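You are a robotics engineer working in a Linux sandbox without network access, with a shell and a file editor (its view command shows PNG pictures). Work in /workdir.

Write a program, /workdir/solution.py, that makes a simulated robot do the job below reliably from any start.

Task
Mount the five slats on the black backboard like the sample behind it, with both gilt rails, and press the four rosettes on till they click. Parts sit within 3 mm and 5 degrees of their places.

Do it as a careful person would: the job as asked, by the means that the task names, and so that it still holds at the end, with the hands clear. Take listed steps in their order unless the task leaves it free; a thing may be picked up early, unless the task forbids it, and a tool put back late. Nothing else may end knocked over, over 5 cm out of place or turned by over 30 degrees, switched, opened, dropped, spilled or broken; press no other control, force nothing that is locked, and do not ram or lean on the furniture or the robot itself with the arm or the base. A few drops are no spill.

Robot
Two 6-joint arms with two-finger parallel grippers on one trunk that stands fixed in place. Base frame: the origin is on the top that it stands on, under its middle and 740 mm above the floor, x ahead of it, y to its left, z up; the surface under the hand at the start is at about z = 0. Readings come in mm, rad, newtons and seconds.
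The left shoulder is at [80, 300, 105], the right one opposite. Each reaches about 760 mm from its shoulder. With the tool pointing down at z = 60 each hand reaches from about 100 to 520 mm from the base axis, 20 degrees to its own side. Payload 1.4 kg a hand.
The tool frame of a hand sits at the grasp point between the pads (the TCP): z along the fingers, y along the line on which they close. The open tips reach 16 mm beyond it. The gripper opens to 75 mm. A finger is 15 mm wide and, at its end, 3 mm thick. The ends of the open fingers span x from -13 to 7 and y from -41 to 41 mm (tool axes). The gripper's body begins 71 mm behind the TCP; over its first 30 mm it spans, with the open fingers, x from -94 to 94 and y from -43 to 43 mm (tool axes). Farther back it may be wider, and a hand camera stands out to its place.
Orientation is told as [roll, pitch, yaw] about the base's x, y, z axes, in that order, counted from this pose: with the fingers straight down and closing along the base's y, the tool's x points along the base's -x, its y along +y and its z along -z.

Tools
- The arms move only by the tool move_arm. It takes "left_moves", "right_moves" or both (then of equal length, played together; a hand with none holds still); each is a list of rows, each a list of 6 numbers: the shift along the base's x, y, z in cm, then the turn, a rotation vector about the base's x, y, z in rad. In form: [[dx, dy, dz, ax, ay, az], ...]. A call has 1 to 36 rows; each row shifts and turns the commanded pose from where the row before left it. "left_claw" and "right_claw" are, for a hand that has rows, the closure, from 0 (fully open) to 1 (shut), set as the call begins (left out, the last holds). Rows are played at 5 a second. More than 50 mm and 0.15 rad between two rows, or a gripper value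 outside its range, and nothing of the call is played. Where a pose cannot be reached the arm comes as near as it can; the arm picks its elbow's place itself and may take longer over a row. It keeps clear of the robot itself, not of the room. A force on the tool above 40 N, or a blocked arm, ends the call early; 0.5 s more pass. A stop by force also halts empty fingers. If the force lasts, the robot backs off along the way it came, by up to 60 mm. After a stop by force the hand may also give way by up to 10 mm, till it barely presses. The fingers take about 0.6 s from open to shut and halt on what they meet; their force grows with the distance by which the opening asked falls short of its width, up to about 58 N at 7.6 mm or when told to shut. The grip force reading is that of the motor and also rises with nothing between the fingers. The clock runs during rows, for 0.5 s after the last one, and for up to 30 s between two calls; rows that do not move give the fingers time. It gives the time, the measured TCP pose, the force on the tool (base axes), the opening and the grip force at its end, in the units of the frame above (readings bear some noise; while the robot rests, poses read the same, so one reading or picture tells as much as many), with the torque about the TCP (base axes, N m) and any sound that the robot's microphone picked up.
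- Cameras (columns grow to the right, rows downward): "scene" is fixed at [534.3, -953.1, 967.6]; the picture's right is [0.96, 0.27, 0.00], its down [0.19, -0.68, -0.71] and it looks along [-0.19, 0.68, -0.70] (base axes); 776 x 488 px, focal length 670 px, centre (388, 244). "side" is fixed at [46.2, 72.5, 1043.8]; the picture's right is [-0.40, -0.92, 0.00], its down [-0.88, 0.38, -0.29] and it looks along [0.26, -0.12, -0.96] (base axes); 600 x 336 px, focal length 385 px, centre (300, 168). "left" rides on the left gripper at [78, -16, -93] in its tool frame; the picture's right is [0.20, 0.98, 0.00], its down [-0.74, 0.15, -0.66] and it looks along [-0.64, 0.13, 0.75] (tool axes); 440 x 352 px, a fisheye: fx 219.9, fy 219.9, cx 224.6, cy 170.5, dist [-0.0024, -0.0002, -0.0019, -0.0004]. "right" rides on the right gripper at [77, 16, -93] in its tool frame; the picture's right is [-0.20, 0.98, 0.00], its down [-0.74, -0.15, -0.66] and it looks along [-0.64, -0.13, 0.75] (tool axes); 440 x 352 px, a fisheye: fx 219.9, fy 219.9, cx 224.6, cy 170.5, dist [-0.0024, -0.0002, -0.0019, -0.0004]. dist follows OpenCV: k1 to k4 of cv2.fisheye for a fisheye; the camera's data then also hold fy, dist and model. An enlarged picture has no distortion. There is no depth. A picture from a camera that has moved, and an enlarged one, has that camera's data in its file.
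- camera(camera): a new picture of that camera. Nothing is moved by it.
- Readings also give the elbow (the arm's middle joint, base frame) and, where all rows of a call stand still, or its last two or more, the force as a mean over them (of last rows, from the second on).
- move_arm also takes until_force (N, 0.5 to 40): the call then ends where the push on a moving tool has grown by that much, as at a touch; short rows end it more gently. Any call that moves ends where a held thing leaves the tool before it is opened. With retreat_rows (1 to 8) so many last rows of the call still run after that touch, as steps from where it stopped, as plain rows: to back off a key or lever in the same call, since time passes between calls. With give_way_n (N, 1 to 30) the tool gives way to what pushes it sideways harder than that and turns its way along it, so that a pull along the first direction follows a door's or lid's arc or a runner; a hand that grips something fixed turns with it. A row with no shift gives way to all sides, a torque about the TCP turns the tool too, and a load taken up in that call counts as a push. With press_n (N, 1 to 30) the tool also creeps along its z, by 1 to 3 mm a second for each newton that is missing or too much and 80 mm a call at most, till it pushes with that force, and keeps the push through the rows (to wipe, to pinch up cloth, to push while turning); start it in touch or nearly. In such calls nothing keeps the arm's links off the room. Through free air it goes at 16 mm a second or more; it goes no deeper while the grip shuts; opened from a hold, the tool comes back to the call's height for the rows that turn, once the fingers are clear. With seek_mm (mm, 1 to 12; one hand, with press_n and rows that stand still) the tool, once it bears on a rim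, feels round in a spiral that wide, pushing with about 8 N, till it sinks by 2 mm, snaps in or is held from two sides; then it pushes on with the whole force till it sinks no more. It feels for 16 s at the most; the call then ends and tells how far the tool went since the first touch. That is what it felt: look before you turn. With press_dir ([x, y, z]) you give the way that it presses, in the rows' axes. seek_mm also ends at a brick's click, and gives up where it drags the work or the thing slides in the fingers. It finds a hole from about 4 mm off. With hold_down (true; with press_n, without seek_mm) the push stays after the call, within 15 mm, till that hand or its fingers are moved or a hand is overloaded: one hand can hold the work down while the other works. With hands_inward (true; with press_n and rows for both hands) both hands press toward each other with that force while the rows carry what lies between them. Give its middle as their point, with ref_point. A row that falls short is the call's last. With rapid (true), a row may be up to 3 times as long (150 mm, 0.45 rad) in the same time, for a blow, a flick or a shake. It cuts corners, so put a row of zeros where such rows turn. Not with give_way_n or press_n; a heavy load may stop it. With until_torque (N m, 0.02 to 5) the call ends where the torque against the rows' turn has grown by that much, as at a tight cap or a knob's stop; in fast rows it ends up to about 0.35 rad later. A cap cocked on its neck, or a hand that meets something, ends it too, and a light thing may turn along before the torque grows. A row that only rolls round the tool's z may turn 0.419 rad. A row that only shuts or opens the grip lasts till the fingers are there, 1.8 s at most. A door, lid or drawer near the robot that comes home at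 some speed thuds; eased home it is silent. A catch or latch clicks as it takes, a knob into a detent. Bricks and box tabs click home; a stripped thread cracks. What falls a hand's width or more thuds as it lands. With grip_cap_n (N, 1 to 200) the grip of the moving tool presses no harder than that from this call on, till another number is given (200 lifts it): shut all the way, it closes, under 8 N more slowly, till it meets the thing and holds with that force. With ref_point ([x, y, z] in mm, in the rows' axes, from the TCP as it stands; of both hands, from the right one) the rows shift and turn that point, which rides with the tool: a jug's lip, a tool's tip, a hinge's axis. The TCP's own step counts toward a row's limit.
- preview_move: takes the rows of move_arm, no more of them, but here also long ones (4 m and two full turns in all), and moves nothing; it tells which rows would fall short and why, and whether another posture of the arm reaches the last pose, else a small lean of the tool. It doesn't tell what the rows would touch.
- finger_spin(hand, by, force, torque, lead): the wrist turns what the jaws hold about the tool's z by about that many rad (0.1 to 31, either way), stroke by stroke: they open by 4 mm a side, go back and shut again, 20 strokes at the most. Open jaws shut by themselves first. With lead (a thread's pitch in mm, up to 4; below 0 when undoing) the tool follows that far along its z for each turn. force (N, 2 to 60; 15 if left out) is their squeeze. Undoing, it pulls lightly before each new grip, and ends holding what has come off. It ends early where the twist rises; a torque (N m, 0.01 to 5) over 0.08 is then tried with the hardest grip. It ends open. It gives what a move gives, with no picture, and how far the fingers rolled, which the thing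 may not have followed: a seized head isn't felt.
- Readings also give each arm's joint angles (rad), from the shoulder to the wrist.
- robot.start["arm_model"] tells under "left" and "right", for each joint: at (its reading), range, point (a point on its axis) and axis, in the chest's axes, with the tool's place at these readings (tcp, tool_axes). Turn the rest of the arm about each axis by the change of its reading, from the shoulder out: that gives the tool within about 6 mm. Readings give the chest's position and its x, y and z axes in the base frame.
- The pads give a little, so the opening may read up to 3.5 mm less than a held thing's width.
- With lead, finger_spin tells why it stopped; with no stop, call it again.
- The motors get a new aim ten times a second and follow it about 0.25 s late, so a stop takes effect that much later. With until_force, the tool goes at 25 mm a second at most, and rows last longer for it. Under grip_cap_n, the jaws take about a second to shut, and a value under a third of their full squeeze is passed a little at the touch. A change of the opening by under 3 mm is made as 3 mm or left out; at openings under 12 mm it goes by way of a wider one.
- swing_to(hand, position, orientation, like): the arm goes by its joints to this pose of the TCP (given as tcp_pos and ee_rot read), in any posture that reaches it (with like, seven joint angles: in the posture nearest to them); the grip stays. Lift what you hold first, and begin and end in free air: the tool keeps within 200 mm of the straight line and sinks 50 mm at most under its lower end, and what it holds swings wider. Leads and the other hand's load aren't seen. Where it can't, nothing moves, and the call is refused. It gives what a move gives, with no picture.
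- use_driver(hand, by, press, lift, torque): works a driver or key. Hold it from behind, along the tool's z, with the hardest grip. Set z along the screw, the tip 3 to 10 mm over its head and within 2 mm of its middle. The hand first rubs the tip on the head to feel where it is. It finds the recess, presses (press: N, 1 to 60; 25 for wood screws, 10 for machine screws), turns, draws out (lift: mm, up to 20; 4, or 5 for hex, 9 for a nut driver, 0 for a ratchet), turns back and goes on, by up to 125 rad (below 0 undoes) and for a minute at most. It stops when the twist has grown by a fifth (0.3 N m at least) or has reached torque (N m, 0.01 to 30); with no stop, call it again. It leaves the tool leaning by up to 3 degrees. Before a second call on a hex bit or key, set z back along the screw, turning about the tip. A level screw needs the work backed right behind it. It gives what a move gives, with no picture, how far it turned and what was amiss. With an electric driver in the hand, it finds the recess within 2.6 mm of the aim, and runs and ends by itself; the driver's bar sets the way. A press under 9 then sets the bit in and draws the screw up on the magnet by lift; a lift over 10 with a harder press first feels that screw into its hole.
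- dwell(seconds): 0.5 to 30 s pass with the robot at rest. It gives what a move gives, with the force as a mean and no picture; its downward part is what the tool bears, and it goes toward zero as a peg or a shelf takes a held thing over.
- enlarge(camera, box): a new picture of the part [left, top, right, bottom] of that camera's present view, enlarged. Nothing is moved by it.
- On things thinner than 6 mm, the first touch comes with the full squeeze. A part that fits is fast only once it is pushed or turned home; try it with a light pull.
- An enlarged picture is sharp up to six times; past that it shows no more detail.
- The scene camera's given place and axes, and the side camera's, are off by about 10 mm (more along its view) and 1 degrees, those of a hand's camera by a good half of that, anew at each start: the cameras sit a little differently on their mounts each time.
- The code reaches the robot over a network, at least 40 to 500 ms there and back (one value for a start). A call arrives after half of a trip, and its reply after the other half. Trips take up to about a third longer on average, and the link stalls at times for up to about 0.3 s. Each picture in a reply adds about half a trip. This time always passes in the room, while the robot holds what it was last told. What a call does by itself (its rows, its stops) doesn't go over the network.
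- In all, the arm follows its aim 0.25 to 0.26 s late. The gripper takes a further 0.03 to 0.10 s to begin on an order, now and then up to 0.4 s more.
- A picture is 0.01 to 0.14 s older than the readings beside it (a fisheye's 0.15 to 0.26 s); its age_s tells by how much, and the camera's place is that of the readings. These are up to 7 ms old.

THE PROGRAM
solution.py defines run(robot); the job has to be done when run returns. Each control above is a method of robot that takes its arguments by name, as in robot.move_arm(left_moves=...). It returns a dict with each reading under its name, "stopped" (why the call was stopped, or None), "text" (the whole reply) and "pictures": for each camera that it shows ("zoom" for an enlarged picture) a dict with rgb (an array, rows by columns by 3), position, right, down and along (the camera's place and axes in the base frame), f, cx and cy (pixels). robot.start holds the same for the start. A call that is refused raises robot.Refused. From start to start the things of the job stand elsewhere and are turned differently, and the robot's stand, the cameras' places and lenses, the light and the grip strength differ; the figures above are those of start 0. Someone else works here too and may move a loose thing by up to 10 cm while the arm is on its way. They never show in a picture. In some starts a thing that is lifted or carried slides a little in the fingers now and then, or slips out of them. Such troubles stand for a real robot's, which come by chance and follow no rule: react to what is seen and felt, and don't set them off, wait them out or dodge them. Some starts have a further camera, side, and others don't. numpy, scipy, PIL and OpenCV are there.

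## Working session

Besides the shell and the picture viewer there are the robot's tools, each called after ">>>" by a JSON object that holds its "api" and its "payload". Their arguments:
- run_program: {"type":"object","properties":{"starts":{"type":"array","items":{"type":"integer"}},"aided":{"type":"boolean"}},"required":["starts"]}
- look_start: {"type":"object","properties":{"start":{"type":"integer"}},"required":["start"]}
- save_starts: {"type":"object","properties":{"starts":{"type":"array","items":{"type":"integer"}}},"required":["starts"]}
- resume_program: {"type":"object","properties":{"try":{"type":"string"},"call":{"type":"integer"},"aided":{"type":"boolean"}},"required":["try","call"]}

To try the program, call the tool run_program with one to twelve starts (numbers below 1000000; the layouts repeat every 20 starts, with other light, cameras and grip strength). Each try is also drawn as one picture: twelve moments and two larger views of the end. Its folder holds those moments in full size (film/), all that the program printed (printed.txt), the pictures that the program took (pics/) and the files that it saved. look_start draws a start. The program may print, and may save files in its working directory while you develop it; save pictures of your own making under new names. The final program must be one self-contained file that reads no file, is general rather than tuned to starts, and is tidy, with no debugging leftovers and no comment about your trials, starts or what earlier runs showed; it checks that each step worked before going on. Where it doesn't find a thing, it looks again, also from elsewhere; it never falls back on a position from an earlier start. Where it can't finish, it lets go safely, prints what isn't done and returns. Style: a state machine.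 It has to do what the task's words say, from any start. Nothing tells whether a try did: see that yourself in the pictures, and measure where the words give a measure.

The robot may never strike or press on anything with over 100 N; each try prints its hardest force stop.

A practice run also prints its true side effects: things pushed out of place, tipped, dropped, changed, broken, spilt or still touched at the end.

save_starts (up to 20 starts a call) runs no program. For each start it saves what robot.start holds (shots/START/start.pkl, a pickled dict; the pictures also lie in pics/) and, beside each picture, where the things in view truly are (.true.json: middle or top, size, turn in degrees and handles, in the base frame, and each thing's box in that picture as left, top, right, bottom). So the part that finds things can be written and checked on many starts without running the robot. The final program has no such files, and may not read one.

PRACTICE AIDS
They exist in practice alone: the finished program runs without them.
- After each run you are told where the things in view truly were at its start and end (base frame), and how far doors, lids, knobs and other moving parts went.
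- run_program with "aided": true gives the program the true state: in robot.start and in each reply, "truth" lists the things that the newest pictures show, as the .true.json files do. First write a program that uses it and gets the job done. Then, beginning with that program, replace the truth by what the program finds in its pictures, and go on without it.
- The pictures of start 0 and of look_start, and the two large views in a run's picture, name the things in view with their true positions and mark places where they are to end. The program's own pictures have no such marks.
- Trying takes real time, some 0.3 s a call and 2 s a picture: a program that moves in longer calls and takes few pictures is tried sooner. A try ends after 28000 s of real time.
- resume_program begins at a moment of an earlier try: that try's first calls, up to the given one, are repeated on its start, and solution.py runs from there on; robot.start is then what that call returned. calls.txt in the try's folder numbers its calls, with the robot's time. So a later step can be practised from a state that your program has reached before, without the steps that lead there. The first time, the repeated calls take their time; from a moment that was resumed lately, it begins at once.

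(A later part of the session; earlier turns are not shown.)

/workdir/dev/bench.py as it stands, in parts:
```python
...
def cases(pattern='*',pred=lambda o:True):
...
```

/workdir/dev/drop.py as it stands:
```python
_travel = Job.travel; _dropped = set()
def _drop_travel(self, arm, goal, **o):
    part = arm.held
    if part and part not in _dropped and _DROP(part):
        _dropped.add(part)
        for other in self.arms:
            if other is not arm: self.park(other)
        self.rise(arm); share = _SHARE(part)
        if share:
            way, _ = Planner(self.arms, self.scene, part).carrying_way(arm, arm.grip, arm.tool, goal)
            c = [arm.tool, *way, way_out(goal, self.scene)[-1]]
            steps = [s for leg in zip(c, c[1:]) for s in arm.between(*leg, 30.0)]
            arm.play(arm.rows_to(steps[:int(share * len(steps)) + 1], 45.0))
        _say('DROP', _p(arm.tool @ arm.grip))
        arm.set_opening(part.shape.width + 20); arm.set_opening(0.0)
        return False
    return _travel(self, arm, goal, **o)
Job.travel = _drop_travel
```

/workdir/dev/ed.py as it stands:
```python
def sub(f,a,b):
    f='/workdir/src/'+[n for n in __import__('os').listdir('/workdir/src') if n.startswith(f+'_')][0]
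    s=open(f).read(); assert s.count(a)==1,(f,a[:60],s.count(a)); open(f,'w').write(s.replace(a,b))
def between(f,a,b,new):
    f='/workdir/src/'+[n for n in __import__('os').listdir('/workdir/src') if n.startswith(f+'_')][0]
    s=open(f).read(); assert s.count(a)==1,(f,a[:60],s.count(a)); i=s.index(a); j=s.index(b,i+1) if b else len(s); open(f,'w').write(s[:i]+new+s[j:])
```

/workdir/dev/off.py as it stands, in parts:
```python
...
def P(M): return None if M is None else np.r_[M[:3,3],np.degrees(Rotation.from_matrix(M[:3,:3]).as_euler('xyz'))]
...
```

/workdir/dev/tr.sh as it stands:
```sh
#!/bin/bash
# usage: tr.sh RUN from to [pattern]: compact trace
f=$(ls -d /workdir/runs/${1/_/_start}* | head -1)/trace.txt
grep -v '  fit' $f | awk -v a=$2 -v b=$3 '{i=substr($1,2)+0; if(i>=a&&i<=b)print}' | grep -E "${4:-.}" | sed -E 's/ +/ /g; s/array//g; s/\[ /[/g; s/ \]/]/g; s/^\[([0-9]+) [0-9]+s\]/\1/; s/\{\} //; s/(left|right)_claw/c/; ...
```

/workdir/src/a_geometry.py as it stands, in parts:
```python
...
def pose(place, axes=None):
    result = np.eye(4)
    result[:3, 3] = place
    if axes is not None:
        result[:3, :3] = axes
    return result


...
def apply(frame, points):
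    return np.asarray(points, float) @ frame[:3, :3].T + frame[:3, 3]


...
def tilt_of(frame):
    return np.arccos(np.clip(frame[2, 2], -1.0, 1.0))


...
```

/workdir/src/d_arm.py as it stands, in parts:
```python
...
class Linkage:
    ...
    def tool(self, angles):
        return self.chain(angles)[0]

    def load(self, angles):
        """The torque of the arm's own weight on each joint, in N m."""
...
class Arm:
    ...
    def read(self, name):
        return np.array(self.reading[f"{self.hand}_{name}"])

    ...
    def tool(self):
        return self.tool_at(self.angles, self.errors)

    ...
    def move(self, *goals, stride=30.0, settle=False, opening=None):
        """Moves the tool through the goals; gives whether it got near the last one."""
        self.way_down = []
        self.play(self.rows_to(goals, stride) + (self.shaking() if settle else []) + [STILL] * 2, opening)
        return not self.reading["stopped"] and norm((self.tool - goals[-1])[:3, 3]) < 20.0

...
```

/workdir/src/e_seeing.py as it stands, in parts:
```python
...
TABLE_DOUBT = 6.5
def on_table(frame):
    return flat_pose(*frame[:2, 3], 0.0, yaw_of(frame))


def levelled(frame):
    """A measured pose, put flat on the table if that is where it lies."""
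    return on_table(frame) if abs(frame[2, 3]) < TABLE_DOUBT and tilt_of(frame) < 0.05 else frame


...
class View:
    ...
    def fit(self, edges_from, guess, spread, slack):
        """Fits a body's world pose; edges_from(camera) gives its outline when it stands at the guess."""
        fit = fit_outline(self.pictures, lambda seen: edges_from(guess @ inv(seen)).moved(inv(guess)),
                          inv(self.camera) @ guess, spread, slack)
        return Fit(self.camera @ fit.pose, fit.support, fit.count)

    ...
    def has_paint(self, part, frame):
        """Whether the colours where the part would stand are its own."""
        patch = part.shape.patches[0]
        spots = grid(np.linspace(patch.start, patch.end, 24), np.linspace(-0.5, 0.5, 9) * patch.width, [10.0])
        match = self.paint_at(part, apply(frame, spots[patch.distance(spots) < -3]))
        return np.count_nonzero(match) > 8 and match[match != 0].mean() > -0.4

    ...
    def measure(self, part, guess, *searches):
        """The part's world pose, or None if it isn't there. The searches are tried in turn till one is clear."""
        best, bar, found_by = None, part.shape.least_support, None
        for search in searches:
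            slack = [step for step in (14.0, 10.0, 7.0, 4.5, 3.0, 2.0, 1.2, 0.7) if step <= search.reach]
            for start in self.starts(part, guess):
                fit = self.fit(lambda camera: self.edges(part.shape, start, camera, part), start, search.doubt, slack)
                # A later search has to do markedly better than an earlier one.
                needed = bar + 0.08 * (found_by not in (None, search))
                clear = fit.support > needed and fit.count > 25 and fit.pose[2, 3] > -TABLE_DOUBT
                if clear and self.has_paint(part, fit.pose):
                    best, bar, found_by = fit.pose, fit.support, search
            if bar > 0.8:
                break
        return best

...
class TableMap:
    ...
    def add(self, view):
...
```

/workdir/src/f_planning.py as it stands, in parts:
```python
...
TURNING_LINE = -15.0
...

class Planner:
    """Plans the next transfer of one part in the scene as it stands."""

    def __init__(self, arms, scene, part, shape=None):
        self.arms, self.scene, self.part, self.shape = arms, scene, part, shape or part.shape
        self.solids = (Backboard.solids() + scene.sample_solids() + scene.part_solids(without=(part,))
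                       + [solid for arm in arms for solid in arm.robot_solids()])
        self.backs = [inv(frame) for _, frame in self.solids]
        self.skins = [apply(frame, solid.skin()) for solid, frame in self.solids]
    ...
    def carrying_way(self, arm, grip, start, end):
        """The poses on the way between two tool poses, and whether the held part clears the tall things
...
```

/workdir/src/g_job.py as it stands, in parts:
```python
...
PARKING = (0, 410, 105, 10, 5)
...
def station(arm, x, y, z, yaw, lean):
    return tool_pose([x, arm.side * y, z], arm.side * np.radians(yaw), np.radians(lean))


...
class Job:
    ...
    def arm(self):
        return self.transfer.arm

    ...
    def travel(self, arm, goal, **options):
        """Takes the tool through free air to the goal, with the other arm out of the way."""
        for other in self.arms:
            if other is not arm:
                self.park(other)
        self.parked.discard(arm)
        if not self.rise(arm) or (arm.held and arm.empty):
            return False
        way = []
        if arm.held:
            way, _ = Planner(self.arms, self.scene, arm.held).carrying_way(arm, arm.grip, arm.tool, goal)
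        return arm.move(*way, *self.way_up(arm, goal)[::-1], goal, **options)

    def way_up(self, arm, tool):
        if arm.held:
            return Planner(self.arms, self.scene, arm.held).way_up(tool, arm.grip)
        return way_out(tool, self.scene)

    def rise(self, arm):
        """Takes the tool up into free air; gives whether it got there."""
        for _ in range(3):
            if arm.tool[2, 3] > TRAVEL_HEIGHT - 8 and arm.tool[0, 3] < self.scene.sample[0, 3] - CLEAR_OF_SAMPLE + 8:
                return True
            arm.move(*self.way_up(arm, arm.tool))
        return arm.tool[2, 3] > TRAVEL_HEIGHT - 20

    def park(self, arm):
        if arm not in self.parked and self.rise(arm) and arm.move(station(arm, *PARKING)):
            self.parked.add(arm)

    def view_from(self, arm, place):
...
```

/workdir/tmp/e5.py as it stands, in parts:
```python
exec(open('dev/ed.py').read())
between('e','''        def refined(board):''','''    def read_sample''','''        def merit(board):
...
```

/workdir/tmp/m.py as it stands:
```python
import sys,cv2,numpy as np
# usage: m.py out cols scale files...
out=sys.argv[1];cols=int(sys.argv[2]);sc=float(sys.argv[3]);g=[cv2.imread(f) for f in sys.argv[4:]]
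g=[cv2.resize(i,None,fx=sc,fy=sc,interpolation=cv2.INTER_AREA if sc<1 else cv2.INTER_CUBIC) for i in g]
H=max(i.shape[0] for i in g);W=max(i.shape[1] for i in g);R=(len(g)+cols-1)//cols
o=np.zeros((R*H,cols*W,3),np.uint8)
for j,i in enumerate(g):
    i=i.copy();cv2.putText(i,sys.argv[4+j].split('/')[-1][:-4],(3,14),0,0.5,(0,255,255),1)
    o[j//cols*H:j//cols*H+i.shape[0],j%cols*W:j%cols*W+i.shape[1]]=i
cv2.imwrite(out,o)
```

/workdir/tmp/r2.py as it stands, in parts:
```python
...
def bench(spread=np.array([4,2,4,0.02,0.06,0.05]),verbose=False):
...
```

```bash
cd /workdir; W=230 dev/tr.sh 027_839 201 245 'measure|mv|misses'; echo; W=230 dev/tr.sh 027_839 336 384 'measure|mv|plan'; echo; W=420 dev/tr.sh 027_856 328 348 'mv|plan|measure'
```

```text
201 measure gilt rail [39.7 249.2 1.2 0.0 -0.0 179.8] d [0.2 -5.5 1.2 0.0 -0.0 -0.1] sup [66, 63, 62]
202 mv l 6 [284.8, 267.1, 92.6] w 19.7 F [-0.0, 0.0, -1.1] 
203 mv l 36 {'c': 0.6} [254.5, 237.4, 52.3] w 26.7 F [0.2, 0.2, 0.0] 
206 measure gilt rail [32.2 248.6 0.5 -0.0 -0.0 179.8] d [7.4 0.6 -0.7 -0.0 0.0 0.0] sup [74, 77, 76, 77]
207 mv l 26 [247.1, 235.4, 18.3] w 26.7 F [0.7, -0.2, 0.2] 
210 measure gilt rail [24.2 248.5 -0.2 -0.0 0.0 179.8] d [8.0 0.1 -0.7 -0.0 0.0 0.] sup [70, 72, 70, 79]
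211 mv l 21 [239.0, 235.6, 17.6] w 26.7 F [0.2, 0.0, 0.0] 
214 measure gilt rail [7.8 248.6 -0.0 -0.0 0.0 179.9] d [16.3 -0.1 0.1 0. 0.0 0.0] sup [69, 71, 66, 83]
215 mv l 22 [222.7, 235.5, 18.1] w 26.7 F [0.1, -0.1, 0.1] 
218 measure gilt rail [-0.1 248.4 0.4 -0.0 0.1 179.9] d [8. 0.2 0.5 0.0 0.0 0.0] sup [69, 72, 69, 72]
219 mv l 3 {'c': 1.0} [222.8, 235.4, 18.1] w 15.0 F [-0.2, 0.2, -0.0] 
220 mv l 7 [223.0, 234.9, 83.8] w 15.0 F [0.8, 0.2, -1.5] 
221 mv l 36 [251.8, 66.6, 88.8] w 15.0 F None 
222 mv l 9 [251.6, 65.7, 88.4] w 15.0 F [-0.0, -0.2, -0.6] 
225 measure gilt rail [-46.1 -0.4 70.7 0.1 0.4 90.3] d [-0.7 -0.6 -0.0 -0.0 0.0 0.2] sup [65, 62]
225 misses [1.7 -0.5 14.6 -0.3 -0.5 11.6]
226 mv l 21 [250.9, 66.4, 76.1] w 15.0 F [-0.0, 0.1, -0.3] 
229 measure gilt rail None d None sup [57, 59]
230 mv l 6 [251.7, 65.8, 84.7] w 15.0 F [0.6, -1.0, -0.6] 
231 mv l 36 [220.3, 234.4, 49.6] w 15.0 F None 
232 mv l 11 [222.2, 235.3, 50.0] w 15.0 F [-1.1, 0.5, -1.1] 
235 measure gilt rail [-11.6 248.1 33.6 0.3 1.0 179.7] d [10.6 0.5 1.3 0.6 0.6 -0.2] sup [64, 84]
235 misses [-13.2 -2.5 25.5 -13.1 -1.0 20.9]
236 mv l 22 [235.2, 236.5, 28.4] w 15.0 F [0.4, 0.6, -0.7] 
239 measure gilt rail [2.8 249.7 10.6 -0.2 0.2 -179.9] d [-0.9 0.0 0. 0. -0. -0.0] sup [82]
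239 misses [1.2 -0.0 0.1 1.2 -0.0 0.0]
240 mv l 25 [236.5, 235.4, 18.1] w 15.0 F [-0.2, 0.4, 1.3] 
241 mv l 3 {'c': 0.6} [236.1, 235.2, 17.7] w 24.0 F [-0.6, 0.6, 0.1] 
242 mv l 7 [234.9, 235.4, 42.8] w 24.0 F [-0.5, 0.4, -1.7] 
245 measure gilt rail [-0.9 247.4 1.8 0.0 0.0 179.9] d [0.8 1.0 1.4 0.0 -0.0 -0.] sup [87]

336 plan gilt rail ('right', 'pick', ([92.3, -245.2, 18.6]), ([69., 10., 0.]), 'to', ([47.5, 0. , 32. , 0. , 0. , 90.]), ([90., 10., 0.]), True, 1.1)
337 mv r 36 {'c': 0.6} [388.7, -259.3, 46.7] w 27.4 F None 
338 mv r 4 {'c': 0.6} [388.7, -259.0, 46.7] w 27.4 F [0.4, -0.2, -0.0] 
341 measure gilt rail [115.2 -173.8 -3.3 0.3 -4.7 68.9] d [-8.0 4.2 -3.3 0.3 -4.7 -0.0] sup [60, 63, 82, 80]
342 mv r 27 [383.5, -259.9, 16.7] w 27.5 F [-0.4, -0.3, 5.7] 
343 mv r 10 [388.4, -259.6, 46.9] w 27.4 F [-1.5, -0.2, -0.8] 
343 plan gilt rail ('right', 'pick', ([90.0, -239.5, 9.9]), ([68.9, 4.7, 0.3]), 'to', ([40., -250., 0., 0., 0., 0.]), ([0., -0., 0.]), False, 1.2)
344 mv r 6 [388.7, -259.7, 84.8] w 27.4 F [0.9, -0.0, -1.1] 
345 mv r 25 {'c': 0.6} [386.7, -249.2, 39.0] w 27.4 F [1.0, -0.0, -0.2] 
348 measure gilt rail [116.8 -174.3 -5.0 0.2 -4.8 68.6] d [-0.0 -1.7 -1.6 -0.0 -0.0 -0.2] sup [68, 67, 66, 66]
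349 mv r 26 [389.7, -249.0, 15.1] w 27.5 F [-1.2, 0.0, 4.7] 
350 mv r 9 [385.9, -249.4, 35.8] w 27.4 F [0.0, -0.2, -1.3] 
350 plan gilt rail ('right', 'pick', ([81.6, -265.0, 5.8]), ([68.6, 4.8, 0.2]), 'to', ([40., -250., 0., 0., 0., 0.]), ([0., -0., 0.]), False, 1.5)
351 mv r 6 [386.2, -249.3, 85.8] w 27.4 F [-0.4, -0.6, -1.6] 
352 mv r 25 {'c': 0.6} [378.4, -275.8, 36.5] w 27.4 F [1.2, 0.2, 0.4] 
355 measure gilt rail [117.4 -173.1 -5.7 0.2 -4.8 68.6] d [1.2 -0.1 -0.8 -0.0 -0.0 -0.0] sup [73, 71, 73, 70]
356 mv r 26 [380.8, -275.0, 14.7] w 27.5 F [-0.1, 0.3, 7.4] 
357 mv r 9 [378.5, -276.0, 34.2] w 27.4 F [-1.3, 0.0, -1.2] 
357 plan gilt rail ('right', 'pick', ([86.2, -253.2, 5.0]), ([68.5, 24.8, 0.2]), 'to', ([-120., 0., 0., 0., 0., 90.]), ([90., 20., 0.]), False, 2.1)
358 mv r 6 [378.3, -276.8, 85.9] w 27.4 F [1.7, 0.1, -0.9] 
359 mv r 29 {'c': 0.6} [381.6, -270.2, 38.6] w 27.4 F [0.8, -0.2, -0.0] 
362 measure gilt rail [118.3 -170.7 1.8 0.4 -4.4 68.3] d [3.2 0.1 7.3 0.1 0.4 -0.2] sup [62, 69, 72, 72]
363 mv r 25 [386.2, -259.7, 17.8] w 27.4 F [-0.2, -0.3, 1.7] 
366 measure gilt rail [116.7 -174.9 6.5 0.4 -4.2 68.4] d [-4.1 -0.0 4.9 0.0 0.2 0.0] sup [68, 68]
367 mv r 20 [386.9, -263.3, 17.9] w 27.4 F [-1.7, 0.7, 1.6] 
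370 measure gilt rail [116.6 -175.2 6.6 0.4 -4.2 68.4] d [-0.3 -0.0 0.2 0. -0.0 0.] sup [71, 71]
371 mv r 20 [384.2, -265.0, 18.1] w 27.4 F [-1.4, -0.4, 1.3] 
374 measure gilt rail [116.9 -174.9 7.1 0.4 -4.3 68.4] d [0.4 -0.1 0.4 0.0 -0.1 0.0] sup [71, 71]
375 mv r 3 {'c': 1.0} [384.9, -264.7, 18.0] w 11.0 F [1.3, -0.2, 1.0] 
376 mv r 3 {'c': 0.6} [380.9, -263.4, 18.4] w 23.0 F [-1.7, -0.3, 1.8] 
377 mv r 10 [380.1, -269.6, 34.4] w 23.0 F [-0.1, 0.0, -1.8] 
377 plan gilt rail ON SIDE ('right', 'pick', ([94.1 , -233.3, 26.3]), ([68.4, 4.3, 0.4]), 'to', ([40. , -243.7 , 6.0, 52. , 0. , 0.]), ([0., -0., 52.]), False, 0.2)
378 mv r 6 [380.0, -272.0, 89.5] w 23.0 F [-0.1, 0.6, -1.4] 
379 mv r 29 {'c': 0.6} [391.1, -244.6, 57.1] w 23.0 F [-1.2, -0.5, -0.5] 
382 measure gilt rail ON SIDE [118.9 -176.9 11.4 0.8 -4.1 67.7] d [-0.7 -2.5 4.3 0.2 0.1 -0.7] sup [83]
383 mv r 25 [392.4, -244.3, 28.0] w 23.0 F [0.1, 0.0, -0.1] 

328 measure gilt rail [-122.1 13.7 29.9 -0.1 -0.3 90.0] d [0.0 -0.2 -0.2 -0.0 0.0 0.0] sup [90]
329 mv l 22 [125.4, 35.6, 31.7] w 14.9 F [0.0, -0.4, -0.5] 
332 measure gilt rail [-121.1 0.3 12.5 -0.0 0.4 90.1] d [-0. 0.0 -0.0 -0. 0.0 -0.0] sup [100]
333 mv l 25 [126.4, 34.1, 21.9] w 14.9 F [-0.5, 0.5, 0.2] 
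334 mv l 3 {'c': 0.6} [126.0, 33.6, 22.0] w 23.9 F [-0.1, 0.1, 0.2] 
335 mv l 8 [125.3, 45.0, 47.8] w 23.9 F [-0.6, 0.2, -1.6] 
338 measure gilt rail [-118.8 -1.7 0.2 -0.0 0.1 90.0] d [-1.7 -1.1 0.2 -0.0 0.1 0.0] sup [97, 90]
338 plan gilt rail ('right', 'pick', ([-118.7, -82.7, 19.4]), ([90.0, -0.1, -0.0]), 'to', ([47.5, 0. , 32. , 0. , 0. , 90.]), ([90., -0., 0.]), True, 0.1)
339 mv l 6 [124.7, 45.0, 91.8] w 23.9 F [0.4, 0.8, -2.0] 
340 mv l 28 [156.9, 140.2, 96.5] w 23.9 F None left hand out of reach, approached as far as the arm can: row 9 (row 9: the arm would meet the robot's body; short by 10.0 mm and 0.0 rad)
341 mv r 36 {'c': 0.6} [115.5, -21.7, 67.0] w 27.0 F None right hand out of reach, approached as far as the arm can: row 27 (row 27: the arm would meet the other arm; short by 12.0 mm and 0.0 rad)
342 mv r 12 {'c': 0.6} [115.3, -20.7, 66.3] w 27.0 F None right hand out of reach, approached as far as the arm can: row 1 (row 1: the arm would meet the other arm; short by 5.0 mm and 0.0 rad)
345 measure gilt rail [-120.7 -2.4 0.5 -0.0 0.1 90.1] d [-0.7 1.9 0.2 0. -0. 0.1] sup [82]
346 mv r 28 [115.3, -20.8, 66.2] w 27.0 F None right hand out of reach, approached as far as the arm can: row 2 (row 2: the arm would meet the other arm; short by 5.0 mm and 0.0 rad)
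347 mv r 11 [114.8, -23.0, 105.1] w 27.0 F [-0.2, -0.5, -1.4] 
347 plan gilt rail ('left', 'pick', ([-121.0, 78.5, 19.2]), ([-89.8, 0.1, 0.0]), 'to', ([47.5, 0. , 32. , 0. , 0. , 90.]), ([-90., -0., 0.]), True, 0.1)
348 mv r 27 [248.1, -375.0, 108.1] w 27.0 F [-1.5, 1.2, -1.1] 
```

```bash
cd /workdir; export OMP_NUM_THREADS=1 OPENBLAS_NUM_THREADS=1; python - <<'E'
import json,glob
for f in glob.glob('shots/0/pics/*.true.json'):
    for t in json.load(open(f))['things']:
        if 'batten' in t['name'] or 'rail' in t['name']: print(t['name'],t['centre'],t.get('size'))
exec(open('dev/ed.py').read())
sub('e','''                clear = fit.support > needed and fit.count > 25 and fit.pose[2, 3] > -TABLE_DOUBT
                if clear and self.has_paint(part, fit.pose):
''','''                lowest = apply(fit.pose, part.shape.solid.corners)[:, 2].min()
                if fit.support > needed and fit.count > 25 and lowest > -TABLE_DOUBT and self.has_paint(part, fit.pose):
''')
E
cat > tmp/b4.py <<'E'
import sys
exec(open('/workdir/dev/bench.py').read())
n=0
for o,v,part in cases(sys.argv[1],lambda o:o['found'] is not None):
    n+=1
    low=apply(o['found'],part.shape.solid.corners)[:,2].min()
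    if low<-4: print(o['run'],o['i'],o['state'],o['name'],P(o['found']),round(low,1))
print(n)
E
python tmp/b4.py '02[456]*'
```

```text
gilt rail [501.0, 207.0, 6.0] [320.0, 16.0, 12.0]
gilt rail [487.0, -235.0, 6.0] [320.0, 16.0, 12.0]
pale batten [314.0, -493.0, 9.0] [26.0, 190.0, 18.0]
gilt rail [501.0, 207.0, 6.0] [320.0, 16.0, 12.0]
gilt rail [487.0, -235.0, 6.0] [320.0, 16.0, 12.0]
pale batten [314.0, -493.0, 9.0] [26.0, 190.0, 18.0]
gilt rail [501.0, 207.0, 6.0] [320.0, 16.0, 12.0]
gilt rail [487.0, -235.0, 6.0] [320.0, 16.0, 12.0]
pale batten [314.0, -493.0, 9.0] [26.0, 190.0, 18.0]
gilt rail [501.0, 207.0, 6.0] [320.0, 16.0, 12.0]
gilt rail [487.0, -235.0, 6.0] [320.0, 16.0, 12.0]
pale batten [314.0, -493.0, 9.0] [26.0, 190.0, 18.0]
024_402 197 grasp gilt rail [ 183.2  -182.41   -3.23   -0.07    0.28   88.82] -4.0
024_530 365 approach rosette [ 334.8  -198.55   -4.24   -0.09   -0.    -19.3 ] -4.3
024_530 368 grasp rosette [ 333.93 -196.03   -4.01   -0.08    0.04   10.42] -4.0
024_530 371 grasp rosette [ 334.62 -194.52   -4.05    0.02    0.09   -0.97] -4.1
024_530 374 grasp rosette [ 334.4  -194.2    -4.55    0.04    0.15   -1.41] -4.6
025_709 286 grasp rosette [ 293.36 -317.82   -5.67   -0.01    0.     -8.54] -5.7
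025_709 289 grasp rosette [ 293.32 -318.82   -5.95   -0.01    0.     -8.21] -6.0
025_709 376 approach rosette [ 321.28 -220.27   -5.35   -1.7     1.69    2.66] -5.8
025_709 379 grasp rosette [ 321.77 -218.84   -5.96   -1.4     1.91    9.71] -6.5
025_709 382 grasp rosette [ 322.44 -219.     -5.91   -1.36    1.92   10.38] -6.4
025_709 385 grasp rosette [ 322.3  -218.62   -5.78   -1.33    1.92   10.16] -6.3
025_709 403 release rosette [195.78  -2.38  -4.74   0.06   0.05  53.62] -4.8
026_839 277 approach gilt rail [ 104.17 -183.57   -0.79   -2.9    -3.67   60.59] -11.4
026_839 281 grasp gilt rail [ 103.6  -184.67    3.81   -2.81   -3.38   60.52] -6.0
026_839 302 release gilt rail [ 106.1  -186.53    3.21   -2.79   -3.51   59.82] -7.0
026_839 307 approach gilt rail [ 105.56 -187.91    1.04   -2.88   -3.64   59.95] -9.5
026_839 311 grasp gilt rail [ 105.38 -188.2     2.4    -2.84   -3.59   59.99] -8.0
026_839 315 grasp gilt rail [ 103.74 -190.19    2.55   -2.83   -3.62   59.96] -7.9
026_839 319 grasp gilt rail [ 103.27 -189.73    2.72   -2.83   -3.66   60.02] -7.9
026_839 339 release gilt rail [ 105.91 -190.4     1.84   -2.83   -3.8    59.2 ] -9.1
026_839 344 approach gilt rail [ 108.43 -186.46    0.91   -2.87   -3.89   59.11] -10.3
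026_839 348 grasp gilt rail [ 108.17 -187.39    2.9    -2.82   -3.79   59.15] -8.1
026_839 352 grasp gilt rail [ 107.5  -187.58    2.95   -2.81   -3.82   59.09] -8.1
026_839 356 grasp gilt rail [ 107.53 -186.58    2.87   -2.83   -3.85   59.32] -8.3
026_839 441 approach gilt rail [-122.95 -115.62   -1.63   -0.23    1.38   90.09] -5.5
026_839 553 approach gilt rail [-123.66 -121.47   -3.18    0.73   -1.08   90.6 ] -6.3
026_856 493 approach gilt rail [145.98 173.79   2.43  -1.19   5.75  89.9 ] -13.8
026_856 498 approach gilt rail [147.39 175.03  -0.28  -1.26   5.93  90.05] -17.0
026_856 505 approach gilt rail [147.53 176.    -2.77  -1.39   6.08  89.61] -19.9
026_856 512 approach gilt rail [147.17 173.66  -3.33  -1.48   6.15  89.15] -20.7
026_856 519 approach gilt rail [148.59 171.8    2.52  -1.41   5.77  88.38] -13.8
026_856 523 grasp gilt rail [145.4  171.88   5.06  -1.35   5.62  88.43] -10.8
026_856 527 grasp gilt rail [145.06 170.6    5.62  -1.36   5.64  88.24] -10.3
026_856 531 grasp gilt rail [144.9  170.19   5.55  -1.37   5.73  88.25] -10.6
026_856 552 release gilt rail [146.63 170.6    3.76  -1.41   5.87  88.24] -12.8
026_856 557 approach gilt rail [145.18 173.29  -0.5   -1.56   6.15  88.12] -17.8
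026_856 564 approach gilt rail [146.06 173.     4.11  -1.44   5.83  88.17] -12.3
026_856 568 grasp gilt rail [143.54 174.14   8.32  -1.42   5.55  87.72] -7.4
026_856 572 grasp gilt rail [143.27 174.7    8.48  -1.39   5.63  87.86] -7.4
026_856 576 grasp gilt rail [144.07 175.04  10.25  -1.38   5.63  87.75] -5.6
026_856 596 release gilt rail [146.69 173.97   6.37  -1.41   5.96  88.25] -10.4
026_856 601 approach gilt rail [146.26 175.49   2.49  -1.55   6.16  87.88] -14.9
026_856 605 grasp gilt rail [144.96 177.98   9.5   -1.43   5.76  88.15] -6.8
026_856 609 grasp gilt rail [144.32 178.9    9.58  -1.45   5.83  88.02] -6.9
026_856 613 grasp gilt rail [144.56 179.    10.62  -1.44   5.89  88.01] -6.0
1683
```

```bash
cd /workdir; python - <<'E'
exec(open('dev/ed.py').read())
sub('e','''    return on_table(frame) if abs(frame[2, 3]) < TABLE_DOUBT and tilt_of(frame) < 0.05 else frame''','''    return on_table(frame) if frame[2, 3] < TABLE_DOUBT and tilt_of(frame) < 0.05 else frame''')
sub('e','''                lowest = apply(fit.pose, part.shape.solid.corners)[:, 2].min()
                if fit.support > needed and fit.count > 25 and lowest > -TABLE_DOUBT and self.has_paint(part, fit.pose):
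''','''                sunk = apply(fit.pose, part.shape.solid.corners)[:, 2].min() < -1.5 * TABLE_DOUBT
                if fit.support > needed and fit.count > 25 and not sunk and self.has_paint(part, fit.pose):
''')
sub('f','''class Planner:''','''def clear_of_trunk(tool):
    """A pose drawn ahead if it lies so close before the trunk that the wrist can't turn there."""
    x, y, z = tool[:3, 3]
    return pose([max(x, TURNING_LINE) if abs(y) < 200 else x, y, z], tool[:3, :3])


class Planner:''')
sub('g','''        way = []
        if arm.held:
            way, _ = Planner(self.arms, self.scene, arm.held).carrying_way(arm, arm.grip, arm.tool, goal)
        return arm.move(*way, *self.way_up(arm, goal)[::-1], goal, **options)
''','''        way_down = self.way_up(arm, goal)[::-1]
        if arm.held:
            way, _ = Planner(self.arms, self.scene, arm.held).carrying_way(arm, arm.grip, arm.tool, goal)
        else:
            way = [clear_of_trunk(arm.tool), clear_of_trunk(way_down[0])]
        return arm.move(*way, *way_down, goal, **options)
''')
sub('g','''        for other in self.arms:
            if other is not arm:
                self.park(other)
        self.parked.discard(arm)
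        if not self.rise(arm) or (arm.held and arm.empty):
            return False
''','''        if not all(self.park(other) for other in self.arms if other is not arm):
            return False
        self.parked.discard(arm)
        if not self.rise(arm) or (arm.held and arm.empty):
            return False
''')
sub('g','''        if arm not in self.parked and self.rise(arm) and arm.move(station(arm, *PARKING)):
            self.parked.add(arm)
''','''        """Takes an arm out of the way, if it isn't; gives whether it got there."""
        if arm not in self.parked and self.rise(arm) and arm.move(clear_of_trunk(arm.tool), station(arm, *PARKING)):
            self.parked.add(arm)
        return arm in self.parked
''')
E
grep -n "parked" src/g_job.py; dev/build.sh "$(cat dev/drop.py)
_n_=[0]
def _DROP(p):
    _n_[0]+=1
    return isinstance(p.shape,Rosette) or (isinstance(p.shape,Slat) and p.shape.name[0] in 'bo')
_rng=np.random.default_rng(1)
_SHARE=lambda p: _rng.uniform(0.3,0.95)"
```

```text
73:        self.parked = set(self.arms)
100:        self.parked.discard(arm)
125:        if arm not in self.parked and self.rise(arm) and arm.move(clear_of_trunk(arm.tool), station(arm, *PARKING)):
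126:            self.parked.add(arm)
127:        return arm in self.parked
171:        self.parked.discard(arm)
223:        at_hand = [View(arm, self.scene) for arm in self.arms if arm not in self.parked]
1938 solution.py
```

>>> {"api": "run_program", "payload": {"starts": [861,883,905]}}

```text
start 861: the program ran to its end; ended at 3927 s after 1554 calls; force stops 1, the hardest at 40 N; side effects: none; picture: runs/028_start861/film.png
truly, at the start (base frame, mm): small red slat middle [325.0, -271.0, 6.0], turned -85.0 degrees; small blue slat middle [237.0, 253.0, 6.0], turned -88.0 degrees; small purple slat middle [263.0, -180.0, 6.0], turned -98.0 degrees; small green slat middle [265.0, 415.0, 6.0], turned -94.0 degrees; small orange slat middle [282.0, 325.0, 6.0], turned -95.0 degrees; gilt rail middle [428.0, 224.0, 6.0], turned -90.0 degrees; gilt rail middle [447.0, -140.0, 6.0], turned -90.0 degrees; red rosette middle [553.0, 230.0, 9.0], turned 64.0 degrees; red rosette middle [480.0, 280.0, 9.0], turned 122.0 degrees; red rosette middle [572.0, -179.0, 9.0], turned 116.0 degrees; red rosette middle [545.0, -234.0, 9.0], turned 108.0 degrees; brass thumb nut middle [414.0, -378.0, 8.0], turned 90.0 degrees; medium butterfly key middle [319.0, -377.0, 11.0], turned -86.0 degrees; brass thumb nut middle [414.0, -441.0, 8.0], turned 90.0 degrees; pale batten middle [264.0, -443.0, 9.0], turned -89.0 degrees; large butterfly key middle [214.0, -377.0, 11.0], turned -95.0 degrees
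truly, at the end (base frame, mm): small red slat middle [266.0, 147.0, 26.0], turned -90.0 degrees; small blue slat middle [272.0, 93.0, 26.0], turned -90.0 degrees; small purple slat middle [277.0, 39.0, 26.0], turned -90.0 degrees; small green slat middle [273.0, -15.0, 26.0], turned -90.0 degrees; small orange slat middle [266.0, -69.0, 26.0], turned -90.0 degrees; gilt rail middle [199.0, 39.0, 38.0], turned -90.0 degrees; gilt rail middle [293.0, 39.0, 38.0], turned -90.0 degrees; red rosette middle [198.0, 187.0, 53.0], turned 114.0 degrees; red rosette middle [293.0, 187.0, 53.0], turned 33.0 degrees; red rosette middle [301.0, -210.0, 8.0], turned -97.0 degrees; red rosette middle [369.0, -166.0, 12.0], turned 46.0 degrees; large butterfly key middle [214.0, -377.0, 11.0], turned -95.0 degrees; medium butterfly key middle [319.0, -377.0, 11.0], turned -86.0 degrees; pale batten middle [264.0, -443.0, 9.0], turned -89.0 degrees; brass thumb nut middle [414.0, -378.0, 8.0], turned 90.0 degrees; brass thumb nut middle [414.0, -441.0, 8.0], turned 90.0 degrees
Not done: a rosette is not mounted.
Not done: a rosette is not mounted.

start 883: the program ran to its end; ended at 1018 s after 359 calls; force stops 0; side effects: none; picture: runs/028_start883/film.png
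truly, at the start (base frame, mm): small red slat middle [285.0, -323.0, 6.0], turned -93.0 degrees; small blue slat middle [327.0, 220.0, 6.0], turned -92.0 degrees; small purple slat middle [278.0, -237.0, 6.0], turned -92.0 degrees; small green slat middle [392.0, 365.0, 6.0], turned 90.0 degrees; small orange slat middle [278.0, 284.0, 6.0], turned -90.0 degrees; gilt rail middle [498.0, 166.0, 6.0], turned -90.0 degrees; gilt rail middle [491.0, -206.0, 6.0], turned -84.0 degrees; red rosette middle [549.0, 189.0, 9.0], turned 26.0 degrees; red rosette middle [549.0, 320.0, 9.0], turned -129.0 degrees; red rosette middle [554.0, -241.0, 9.0], turned 98.0 degrees; red rosette middle [434.0, -346.0, 9.0], turned 87.0 degrees; medium butterfly key middle [369.0, -427.0, 11.0], turned -86.0 degrees; brass thumb nut middle [464.0, -428.0, 8.0], turned 90.0 degrees; large butterfly key middle [264.0, -427.0, 11.0], turned -95.0 degrees; brass thumb nut middle [464.0, -491.0, 8.0], turned 90.0 degrees; pale batten middle [314.0, -493.0, 9.0], turned -89.0 degrees
truly, at the end (base frame, mm): small red slat middle [317.0, 96.0, 26.0], turned -90.0 degrees; small blue slat middle [327.0, 220.0, 6.0], turned -92.0 degrees; small purple slat middle [327.0, -12.0, 26.0], turned -90.0 degrees; small green slat middle [323.0, -66.0, 26.0], turned -90.0 degrees; small orange slat middle [309.0, 65.0, 34.0], turned -90.0 degrees; gilt rail middle [498.0, 166.0, 6.0], turned -90.0 degrees; gilt rail middle [491.0, -206.0, 6.0], turned -84.0 degrees; red rosette middle [549.0, 189.0, 9.0], turned 26.0 degrees; red rosette middle [549.0, 320.0, 9.0], turned -129.0 degrees; red rosette middle [554.0, -241.0, 9.0], turned 98.0 degrees; red rosette middle [434.0, -346.0, 9.0],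 turned 87.0 degrees; large butterfly key middle [264.0, -427.0, 11.0], turned -95.0 degrees; medium butterfly key middle [369.0, -427.0, 11.0], turned -86.0 degrees; pale batten middle [314.0, -493.0, 9.0], turned -89.0 degrees; brass thumb nut middle [464.0, -428.0, 8.0], turned 90.0 degrees; brass thumb nut middle [464.0, -491.0, 8.0], turned 90.0 degrees
Not done: a orange slat is not mounted.
Not done: a blue slat is not mounted.
Not done: a gilt rail is not mounted.
Not done: a gilt rail is not mounted.
Not done: a rosette is not mounted.
Not done: a rosette is not mounted.
Not done: a rosette is not mounted.
Not done: a rosette is not mounted.

start 905: the program ran to its end; ended at 4561 s after 1506 calls; force stops 2, the hardest at 44 N; side effects: none; picture: runs/028_start905/film.png
truly, at the start (base frame, mm): small red slat middle [260.0, -332.0, 6.0], turned -101.0 degrees; small blue slat middle [316.0, 217.0, 6.0], turned -91.0 degrees; small purple slat middle [340.0, -231.0, 6.0], turned -93.0 degrees; small green slat middle [311.0, 373.0, 6.0], turned -86.0 degrees; small orange slat middle [342.0, 295.0, 6.0], turned -93.0 degrees; gilt rail middle [494.0, 176.0, 6.0], turned -90.0 degrees; gilt rail middle [486.0, -223.0, 6.0], turned -96.0 degrees; red rosette middle [622.0, 206.0, 9.0], turned 112.0 degrees; red rosette middle [557.0, 274.0, 9.0], turned 112.0 degrees; red rosette middle [559.0, -223.0, 9.0], turned 119.0 degrees; red rosette middle [632.0, -232.0, 9.0], turned 161.0 degrees; medium butterfly key middle [369.0, -427.0, 11.0], turned -86.0 degrees; brass thumb nut middle [464.0, -428.0, 8.0], turned 90.0 degrees; large butterfly key middle [264.0, -427.0, 11.0], turned -95.0 degrees; brass thumb nut middle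 [464.0, -491.0, 8.0], turned 90.0 degrees; pale batten middle [314.0, -493.0, 9.0], turned -89.0 degrees
truly, at the end (base frame, mm): small red slat middle [317.0, 96.0, 26.0], turned -90.0 degrees; small blue slat middle [342.0, 58.0, 42.0], turned -90.0 degrees; small purple slat middle [328.0, -13.0, 26.0], turned -90.0 degrees; small green slat middle [323.0, -67.0, 26.0], turned -90.0 degrees; small orange slat middle [359.0, 49.0, 34.0], turned 100.0 degrees; gilt rail middle [494.0, 176.0, 6.0], turned -90.0 degrees; gilt rail middle [486.0, -223.0, 6.0], turned -96.0 degrees; red rosette middle [622.0, 206.0, 9.0], turned 112.0 degrees; red rosette middle [557.0, 274.0, 9.0], turned 112.0 degrees; red rosette middle [559.0, -223.0, 9.0], turned 119.0 degrees; red rosette middle [632.0, -232.0, 9.0], turned 161.0 degrees; large butterfly key middle [264.0, -427.0, 11.0], turned -95.0 degrees; medium butterfly key middle [369.0, -427.0, 11.0], turned -86.0 degrees; pale batten middle [314.0, -493.0, 9.0], turned -89.0 degrees; brass thumb nut middle [464.0, -428.0, 8.0], turned 90.0 degrees; brass thumb nut middle [464.0, -491.0, 8.0], turned 90.0 degrees
Not done: a orange slat is not mounted.
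Not done: a blue slat is not mounted.
Not done: a gilt rail is not mounted.
Not done: a gilt rail is not mounted.
Not done: a rosette is not mounted.
Not done: a rosette is not mounted.
Not done: a rosette is not mounted.
Not done: a rosette is not mounted.
```

```bash
cd /workdir; for r in 883 905 861; do echo == $r; dev/sum.sh 028_$r | tail -n +2 | sed -E 's/( f[0-9]+){4,}/ f../g' | cut -c1-200 | head -48; grep DROP runs/028_start$r/trace.txt | cut -c1-100; done; ls runs/028_start883/film
```

```text
== 883
58 red R(-26,-312 y0 l20)->(0,108 y0) c3.8: Ap G C Al.. Lo. Re!
74 orange L(-31,300 y0 l-0)->(0,27 y0)~ c0.1: Ap G C DROP SEARCH f..
120 orange NONE SEARCH f..
135 orange NONE SEARCH f..
170 orange NONE SEARCH f..
185 orange NONE SEARCH f25 f60
188 blue NONE SEARCH f74
189 blue NONE SEARCH f74
190 blue NONE SEARCH f74
191 blue NONE SEARCH f74
192 blue NONE SEARCH f74
193 green L(110,378 y-0 l-0)->(-128,-40 y-90)~ c0.1: Ap G C Al.. Lo Re
209 green R(-127,-30 y90 l-0)->(0,-54 y0) c0.4: Ap G C Al.. Lo. Re!
228 purple R(-40,-228 y0 l-0)->(0,0 y0) c3.0: Ap G C Al... Lo. Re!
246 orange NONE SEARCH f..
283 orange NONE SEARCH f..
298 orange NONE SEARCH f25 f61
301 orange NONE SEARCH f..
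314 orange NONE SEARCH f25 f60
317 blue NONE SEARCH f75
318 blue NONE SEARCH f75
319 blue NONE SEARCH f75
320 blue NONE SEARCH f75
321 blue NONE SEARCH f75
322 orange NONE SEARCH f..
335 orange NONE SEARCH f25 f61
338 orange NONE SEARCH f..
351 orange NONE SEARCH f25 f60
354 blue NONE SEARCH f74
355 blue NONE SEARCH f74
356 blue NONE SEARCH f74
357 blue NONE SEARCH f74
358 FINISH end 1018s
[83 233s] DROP [-8.17 86.21 69.69 -0.35 -0.12 -0.03]
== 905
58 red R(-46,-320 y-12 l-0)->(0,-81 y0)~ c0.1: Ap? SEARCH f53 f79
64 red R(43,-313 y-6 l20)->(0,108 y0) c2.3: Ap G C Al... Lo. Re!
82 orange L(31,309 y0 l20)->(0,-108 y0) c2.8: Ap G C DROP SEARCH f..
136 SEARCH f..
181 SEARCH f..
226 SEARCH f..
271 SEARCH f..
316 blue L(2,231 y0 l-0)->(0,54 y0) c3.1: Ap G C DROP SEARCH f57 f67
330 blue L(26,60 y0 l-0)->(0,54 y0) c29.5: Ap
332 blue L(12,59 y1 l0)->(0,54 y0) c3.1: Ap G C Al...... Lo. C Al...... Lo. C Al...... Lo. C Al...... Lo. C Al...... Lo. C Al...... Lo. C Al.. Lo Re
457 blue L(10,63 y4 l10)->(0,54 y0) c4.5: Ap G C Al...... Lo. C Al...... Lor. C Al...... Lor. C Al...... Lor. C Al...... Lor. C Al.....? C Al.. Lo Re
579 blue L(36,66 y2 l-1)->(0,54 y0) c4.9: Ap G C Al...... Lo. C Al...... Lo. C Al...... Lo. C Al...... Lo. C Al...... Lo. C Al...... Lo. C Al.. Lo Re
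705 green L(-3,385 y6 l10)->(0,-54 y0) c1.1: Ap G C Al.. Lo. Re!
723 purple R(23,-217 y-6 l-0)->(0,0 y0) c3.6: Ap G C Al... Lo. Re!
742 SEARCH f..
787 SEARCH f..
832 SEARCH f..
877 SEARCH f..
922 SEARCH f..
967 blue L(-2,67 y2 l-1)->(0,54 y0) c5.3: Ap G C Al...... Lor. C Al...... Lor. C Al...... Lor. C Al...... Lor. C Al...... Lor. C Al...... Lor. C Al.. Lo Re
1094 blue L(19,69 y10 l18)->(0,54 y0) c6.1: Ap G C Al...{ w 39.1 F None stopped in row 6 (left hand): the force on the tool passed its limit at 40 }... Lo. C Al...... Lor. C Al...... Lor. C Al.....? C
1185 blue L(69,71 y2 l-1)->(0,54 y0) c6.4: Ap G C Al...... Lo. C Al...... Lo. C Al...... Lo. C Al...... Lo. C Al...... Lo. C Al...... Lor. C Al.. Lo Re
1314 blue L(54,70 y6 l8)->(0,54 y0) c6.5: Ap G C Al...... Lor. C Al...... Lo. C Al...... Lor. C Al...... Lor. C Al...... Lo?r. C Al? C Al?.?. Lo Re
1431 blue L(20,69 y4 l9)->(0,54 y0) c6.8: Ap G C Al...... Lo. C Al...... Lo. C Al...... Lo{ w 39.1 F None stopped in row 9 (left hand): the force on the tool passed its limit at 44 }.{ w 39.1 F None l
[91 283s] DROP [ 3.68  7.1  69.17 -0.7   0.02 -1.14]
[325 1003s] DROP [-0.45 52.61 71.51 -0.57 -0.22 -0.42]
== 861
58 red R(61,-311 y6 l20)->(0,108 y0) c6.0: Ap G C Al.... Lo. Re!
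78 orange L(1,292 y-6 l-0)->(0,-108 y0) c4.1: Ap G C DROP SEARCH f62
90 orange R(7,-32 y-12 l20)->(0,-108 y0) c2.2: Ap G C Al...... Lo. Re!
120 blue L(-25,219 y0 l-0)->(0,54 y0) c3.2: Ap G C DROP SEARCH f47 f65
134 blue L(70,61 y-6 l-0)->(0,54 y0) c40.4: Ap G C Al.... Lo. C Al..... Lo. Re!
167 green L(2,380 y-6 l-0)->(0,-54 y0) c3.1: Ap G C{ stopped in row 7 (left hand): the held thing left the tool; the commanded pose is now the} SEARCH f66
176 green L(-1,380 y-6 l-0)->(0,-54 y0) c3.1: Ap G C Al... Lo. Re!
194 purple R(-7,-217 y-6 l-0)->(0,0 y0) c4.0: Ap G C Al..... Lo. Re!
217 INSPECT.....
221 gilt L(179,267 y-90 l-0)->(-48,0 y-90) c0.1: Ap G C Al..... Lo. Re!
261 gilt R(197,-261 y90 l-0)->(48,0 y90) c0.1: Ap G C Al.. Lo. Re!
291 INSPECT..
295 rosette L(231,244 y75 l-0)->(48,148 y-0) c0.1: Ap G C DROP SEARCH f99
308 rosette L(103,211 y60 l-0)->(48,148 y-0) c0.0: Ap G C Al.... Lo. C Al.. Lo<snap> Re!
346 rosette R(287,-276 y0 l20)->(48,-148 y0) c2.1: Ap G C DROP SEARCH f75
360 rosette R(139,-212 y-75 l-0)->(48,-148 y-0) c0.1: Ap? SEARCH f99
365 rosette R(122,-209 y-60 l-0)->(48,-148 y0) c0.2: Ap G?
373 rosette R(124,-217 y2 l-5)->(48,-148 y0) c1.1: Ap? SEARCH f86
379 rosette R(121,-205 y-45 l-0)->(48,-148 y-0) c0.6: Ap G?
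388 rosette L(300,203 y-90 l44)->(170,260 y-0)~ c14.0: Ap G C DROP SEARCH f89
406 rosette L(153,240 y0 l-0)->(-48,148 y0) c0.1: Ap G C Al... Lo<snap> Re!
429 rosette R(313,-224 y0 l20)->(48,-148 y0) c3.8: Ap G C DROP SEARCH f..
476 SEARCH f25 f37 f83
483 rosette R(67,-198 y-75 l-0)->(48,-148 y-0) c0.1: Ap G?
491 rosette R(59,-194 y-60 l0)->(48,-148 y0) c0.3: Ap G C Al...... Lo. C Al......{ w 16.2 F None stopped in row 7 (right hand): the force on the tool passed its limit at 40} Lo?. C Al? C Al.. Lo Re? S
575 rosette R(87,-197 y75 l20)->(48,-148 y-0) c2.4: Ap? SEARCH f93
580 rosette R(127,-215 y-27 l-17)->(48,-148 y-0) c0.1: Ap? SEARCH f66
586 rosette R(121,-208 y90 l-0)->(48,-148 y-0) c1.0: Ap? SEARCH f..
624 rosette R(124,-202 y-75 l-10)->(-48,-148 y-15) c1.1: Ap? SEARCH f..
639 rosette L(91,225 y15 l10)->(-48,-148 y-75) c1.0: Ap? SEARCH f..
676 rosette R(122,-208 y90 l10)->(48,-148 y-0) c1.1: Ap? SEARCH f..
713 rosette R(83,-190 y-90 l-20)->(-48,-148 y-45) c3.1: Ap G
727 rosette R(82,-192 y-45 l0)->(48,-148 y-0) c1.3: Ap? SEARCH f69
733 rosette R(88,-194 y0 l-0)->(48,-148 y0) c2.6: Ap
738 rosette R(89,-193 y-0 l0)->(48,-148 y0) c2.3: Ap G C Al..... Lo. C Al..... Lo. C Al...... Lo. C Al.. Lo. C Al..... Lo. C Al..... Lo. C Al... Lo Re? SEARCH f99
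885 rosette R(62,-199 y-60 l-10)->(-48,-148 y-15) c1.1: Ap G C Al..... Lo. C Al... Lo. C Al..... Lo. C Al.... Lo. C Al... Lo. C Al.. Lo. C Al.. Lo Re
1010 rosette R(124,-201 y-90 l-20)->(-48,-148 y-45) c2.2: Ap? SEARCH f..
1047 SEARCH f..
1090 SEARCH f..
1135 SEARCH f..
1180 rosette R(66,-210 y2 l-3)->(48,-148 y0) c0.1: Ap G C Al.... Lo. C Al...... Lo. C Al...... Lo. C Al...... Lo. C Al...... Lo. C Al...... Lo. C Al... Lo Re
1353 rosette R(65,-209 y-13 l-8)->(48,-148 y-0) c0.1: Ap G C Al...... Lo. C Al...... Lo. C Al...... Lo. C Al...... Lo. C Al...... Lo. C Al...... Lo. C Al.r.. Lo Re
1530 rosette R(72,-209 y40 l22)->(48,-148 y-0) c0.1: Ap G
1547 rosette R(74,-201 y55 l28)->(48,-148 y-0) c0.1: Ap? SEARCH f100
1552 FINISH end 3926s
[87 254s] DROP [  3.83 -19.69  68.86  -0.23   0.06  -1.32]
[129 365s] DROP [-2.24 54.7  72.15 -0.58 -0.08  0.03]
[305 778s] DROP [104.64 209.75  69.79  -0.03   0.35 -27.96]
[357 904s] DROP [  43.82 -149.55   67.27    0.01   -0.06    0.07]
[403 1041s] DROP [146.3  232.8   68.97  -0.38   0.52  51.03]
[443 1129s] DROP [  71.54 -166.33   69.43    0.31   -0.15    0.04]
00_0s.png
01_43s.png
02_70s.png
03_111s.png
04_170s.png
05_240s.png
06_307s.png
07_438s.png
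08_625s.png
09_817s.png
10_916s.png
11_1018s.png
```

```bash
cd /workdir; ls runs/028_start883/ov | grep -E "^(08[3-9]|09[0-9]|12[0-9]|185|188)" | tr '\n' ' '; echo; python tmp/m.py tmp/o.png 2 1.0 runs/028_start883/film/11_*.png runs/028_start905/film/06_*.png runs/028_start905/film/11_*.png runs/028_start861/film/11_*.png
```

```text
086_map.png 088_map.png 090_map.png 093_map.png 095_map.png 098_map.png 120_map.png 121_map.png 125_map.png 127_map.png 185_map.png 188_map.png 
```

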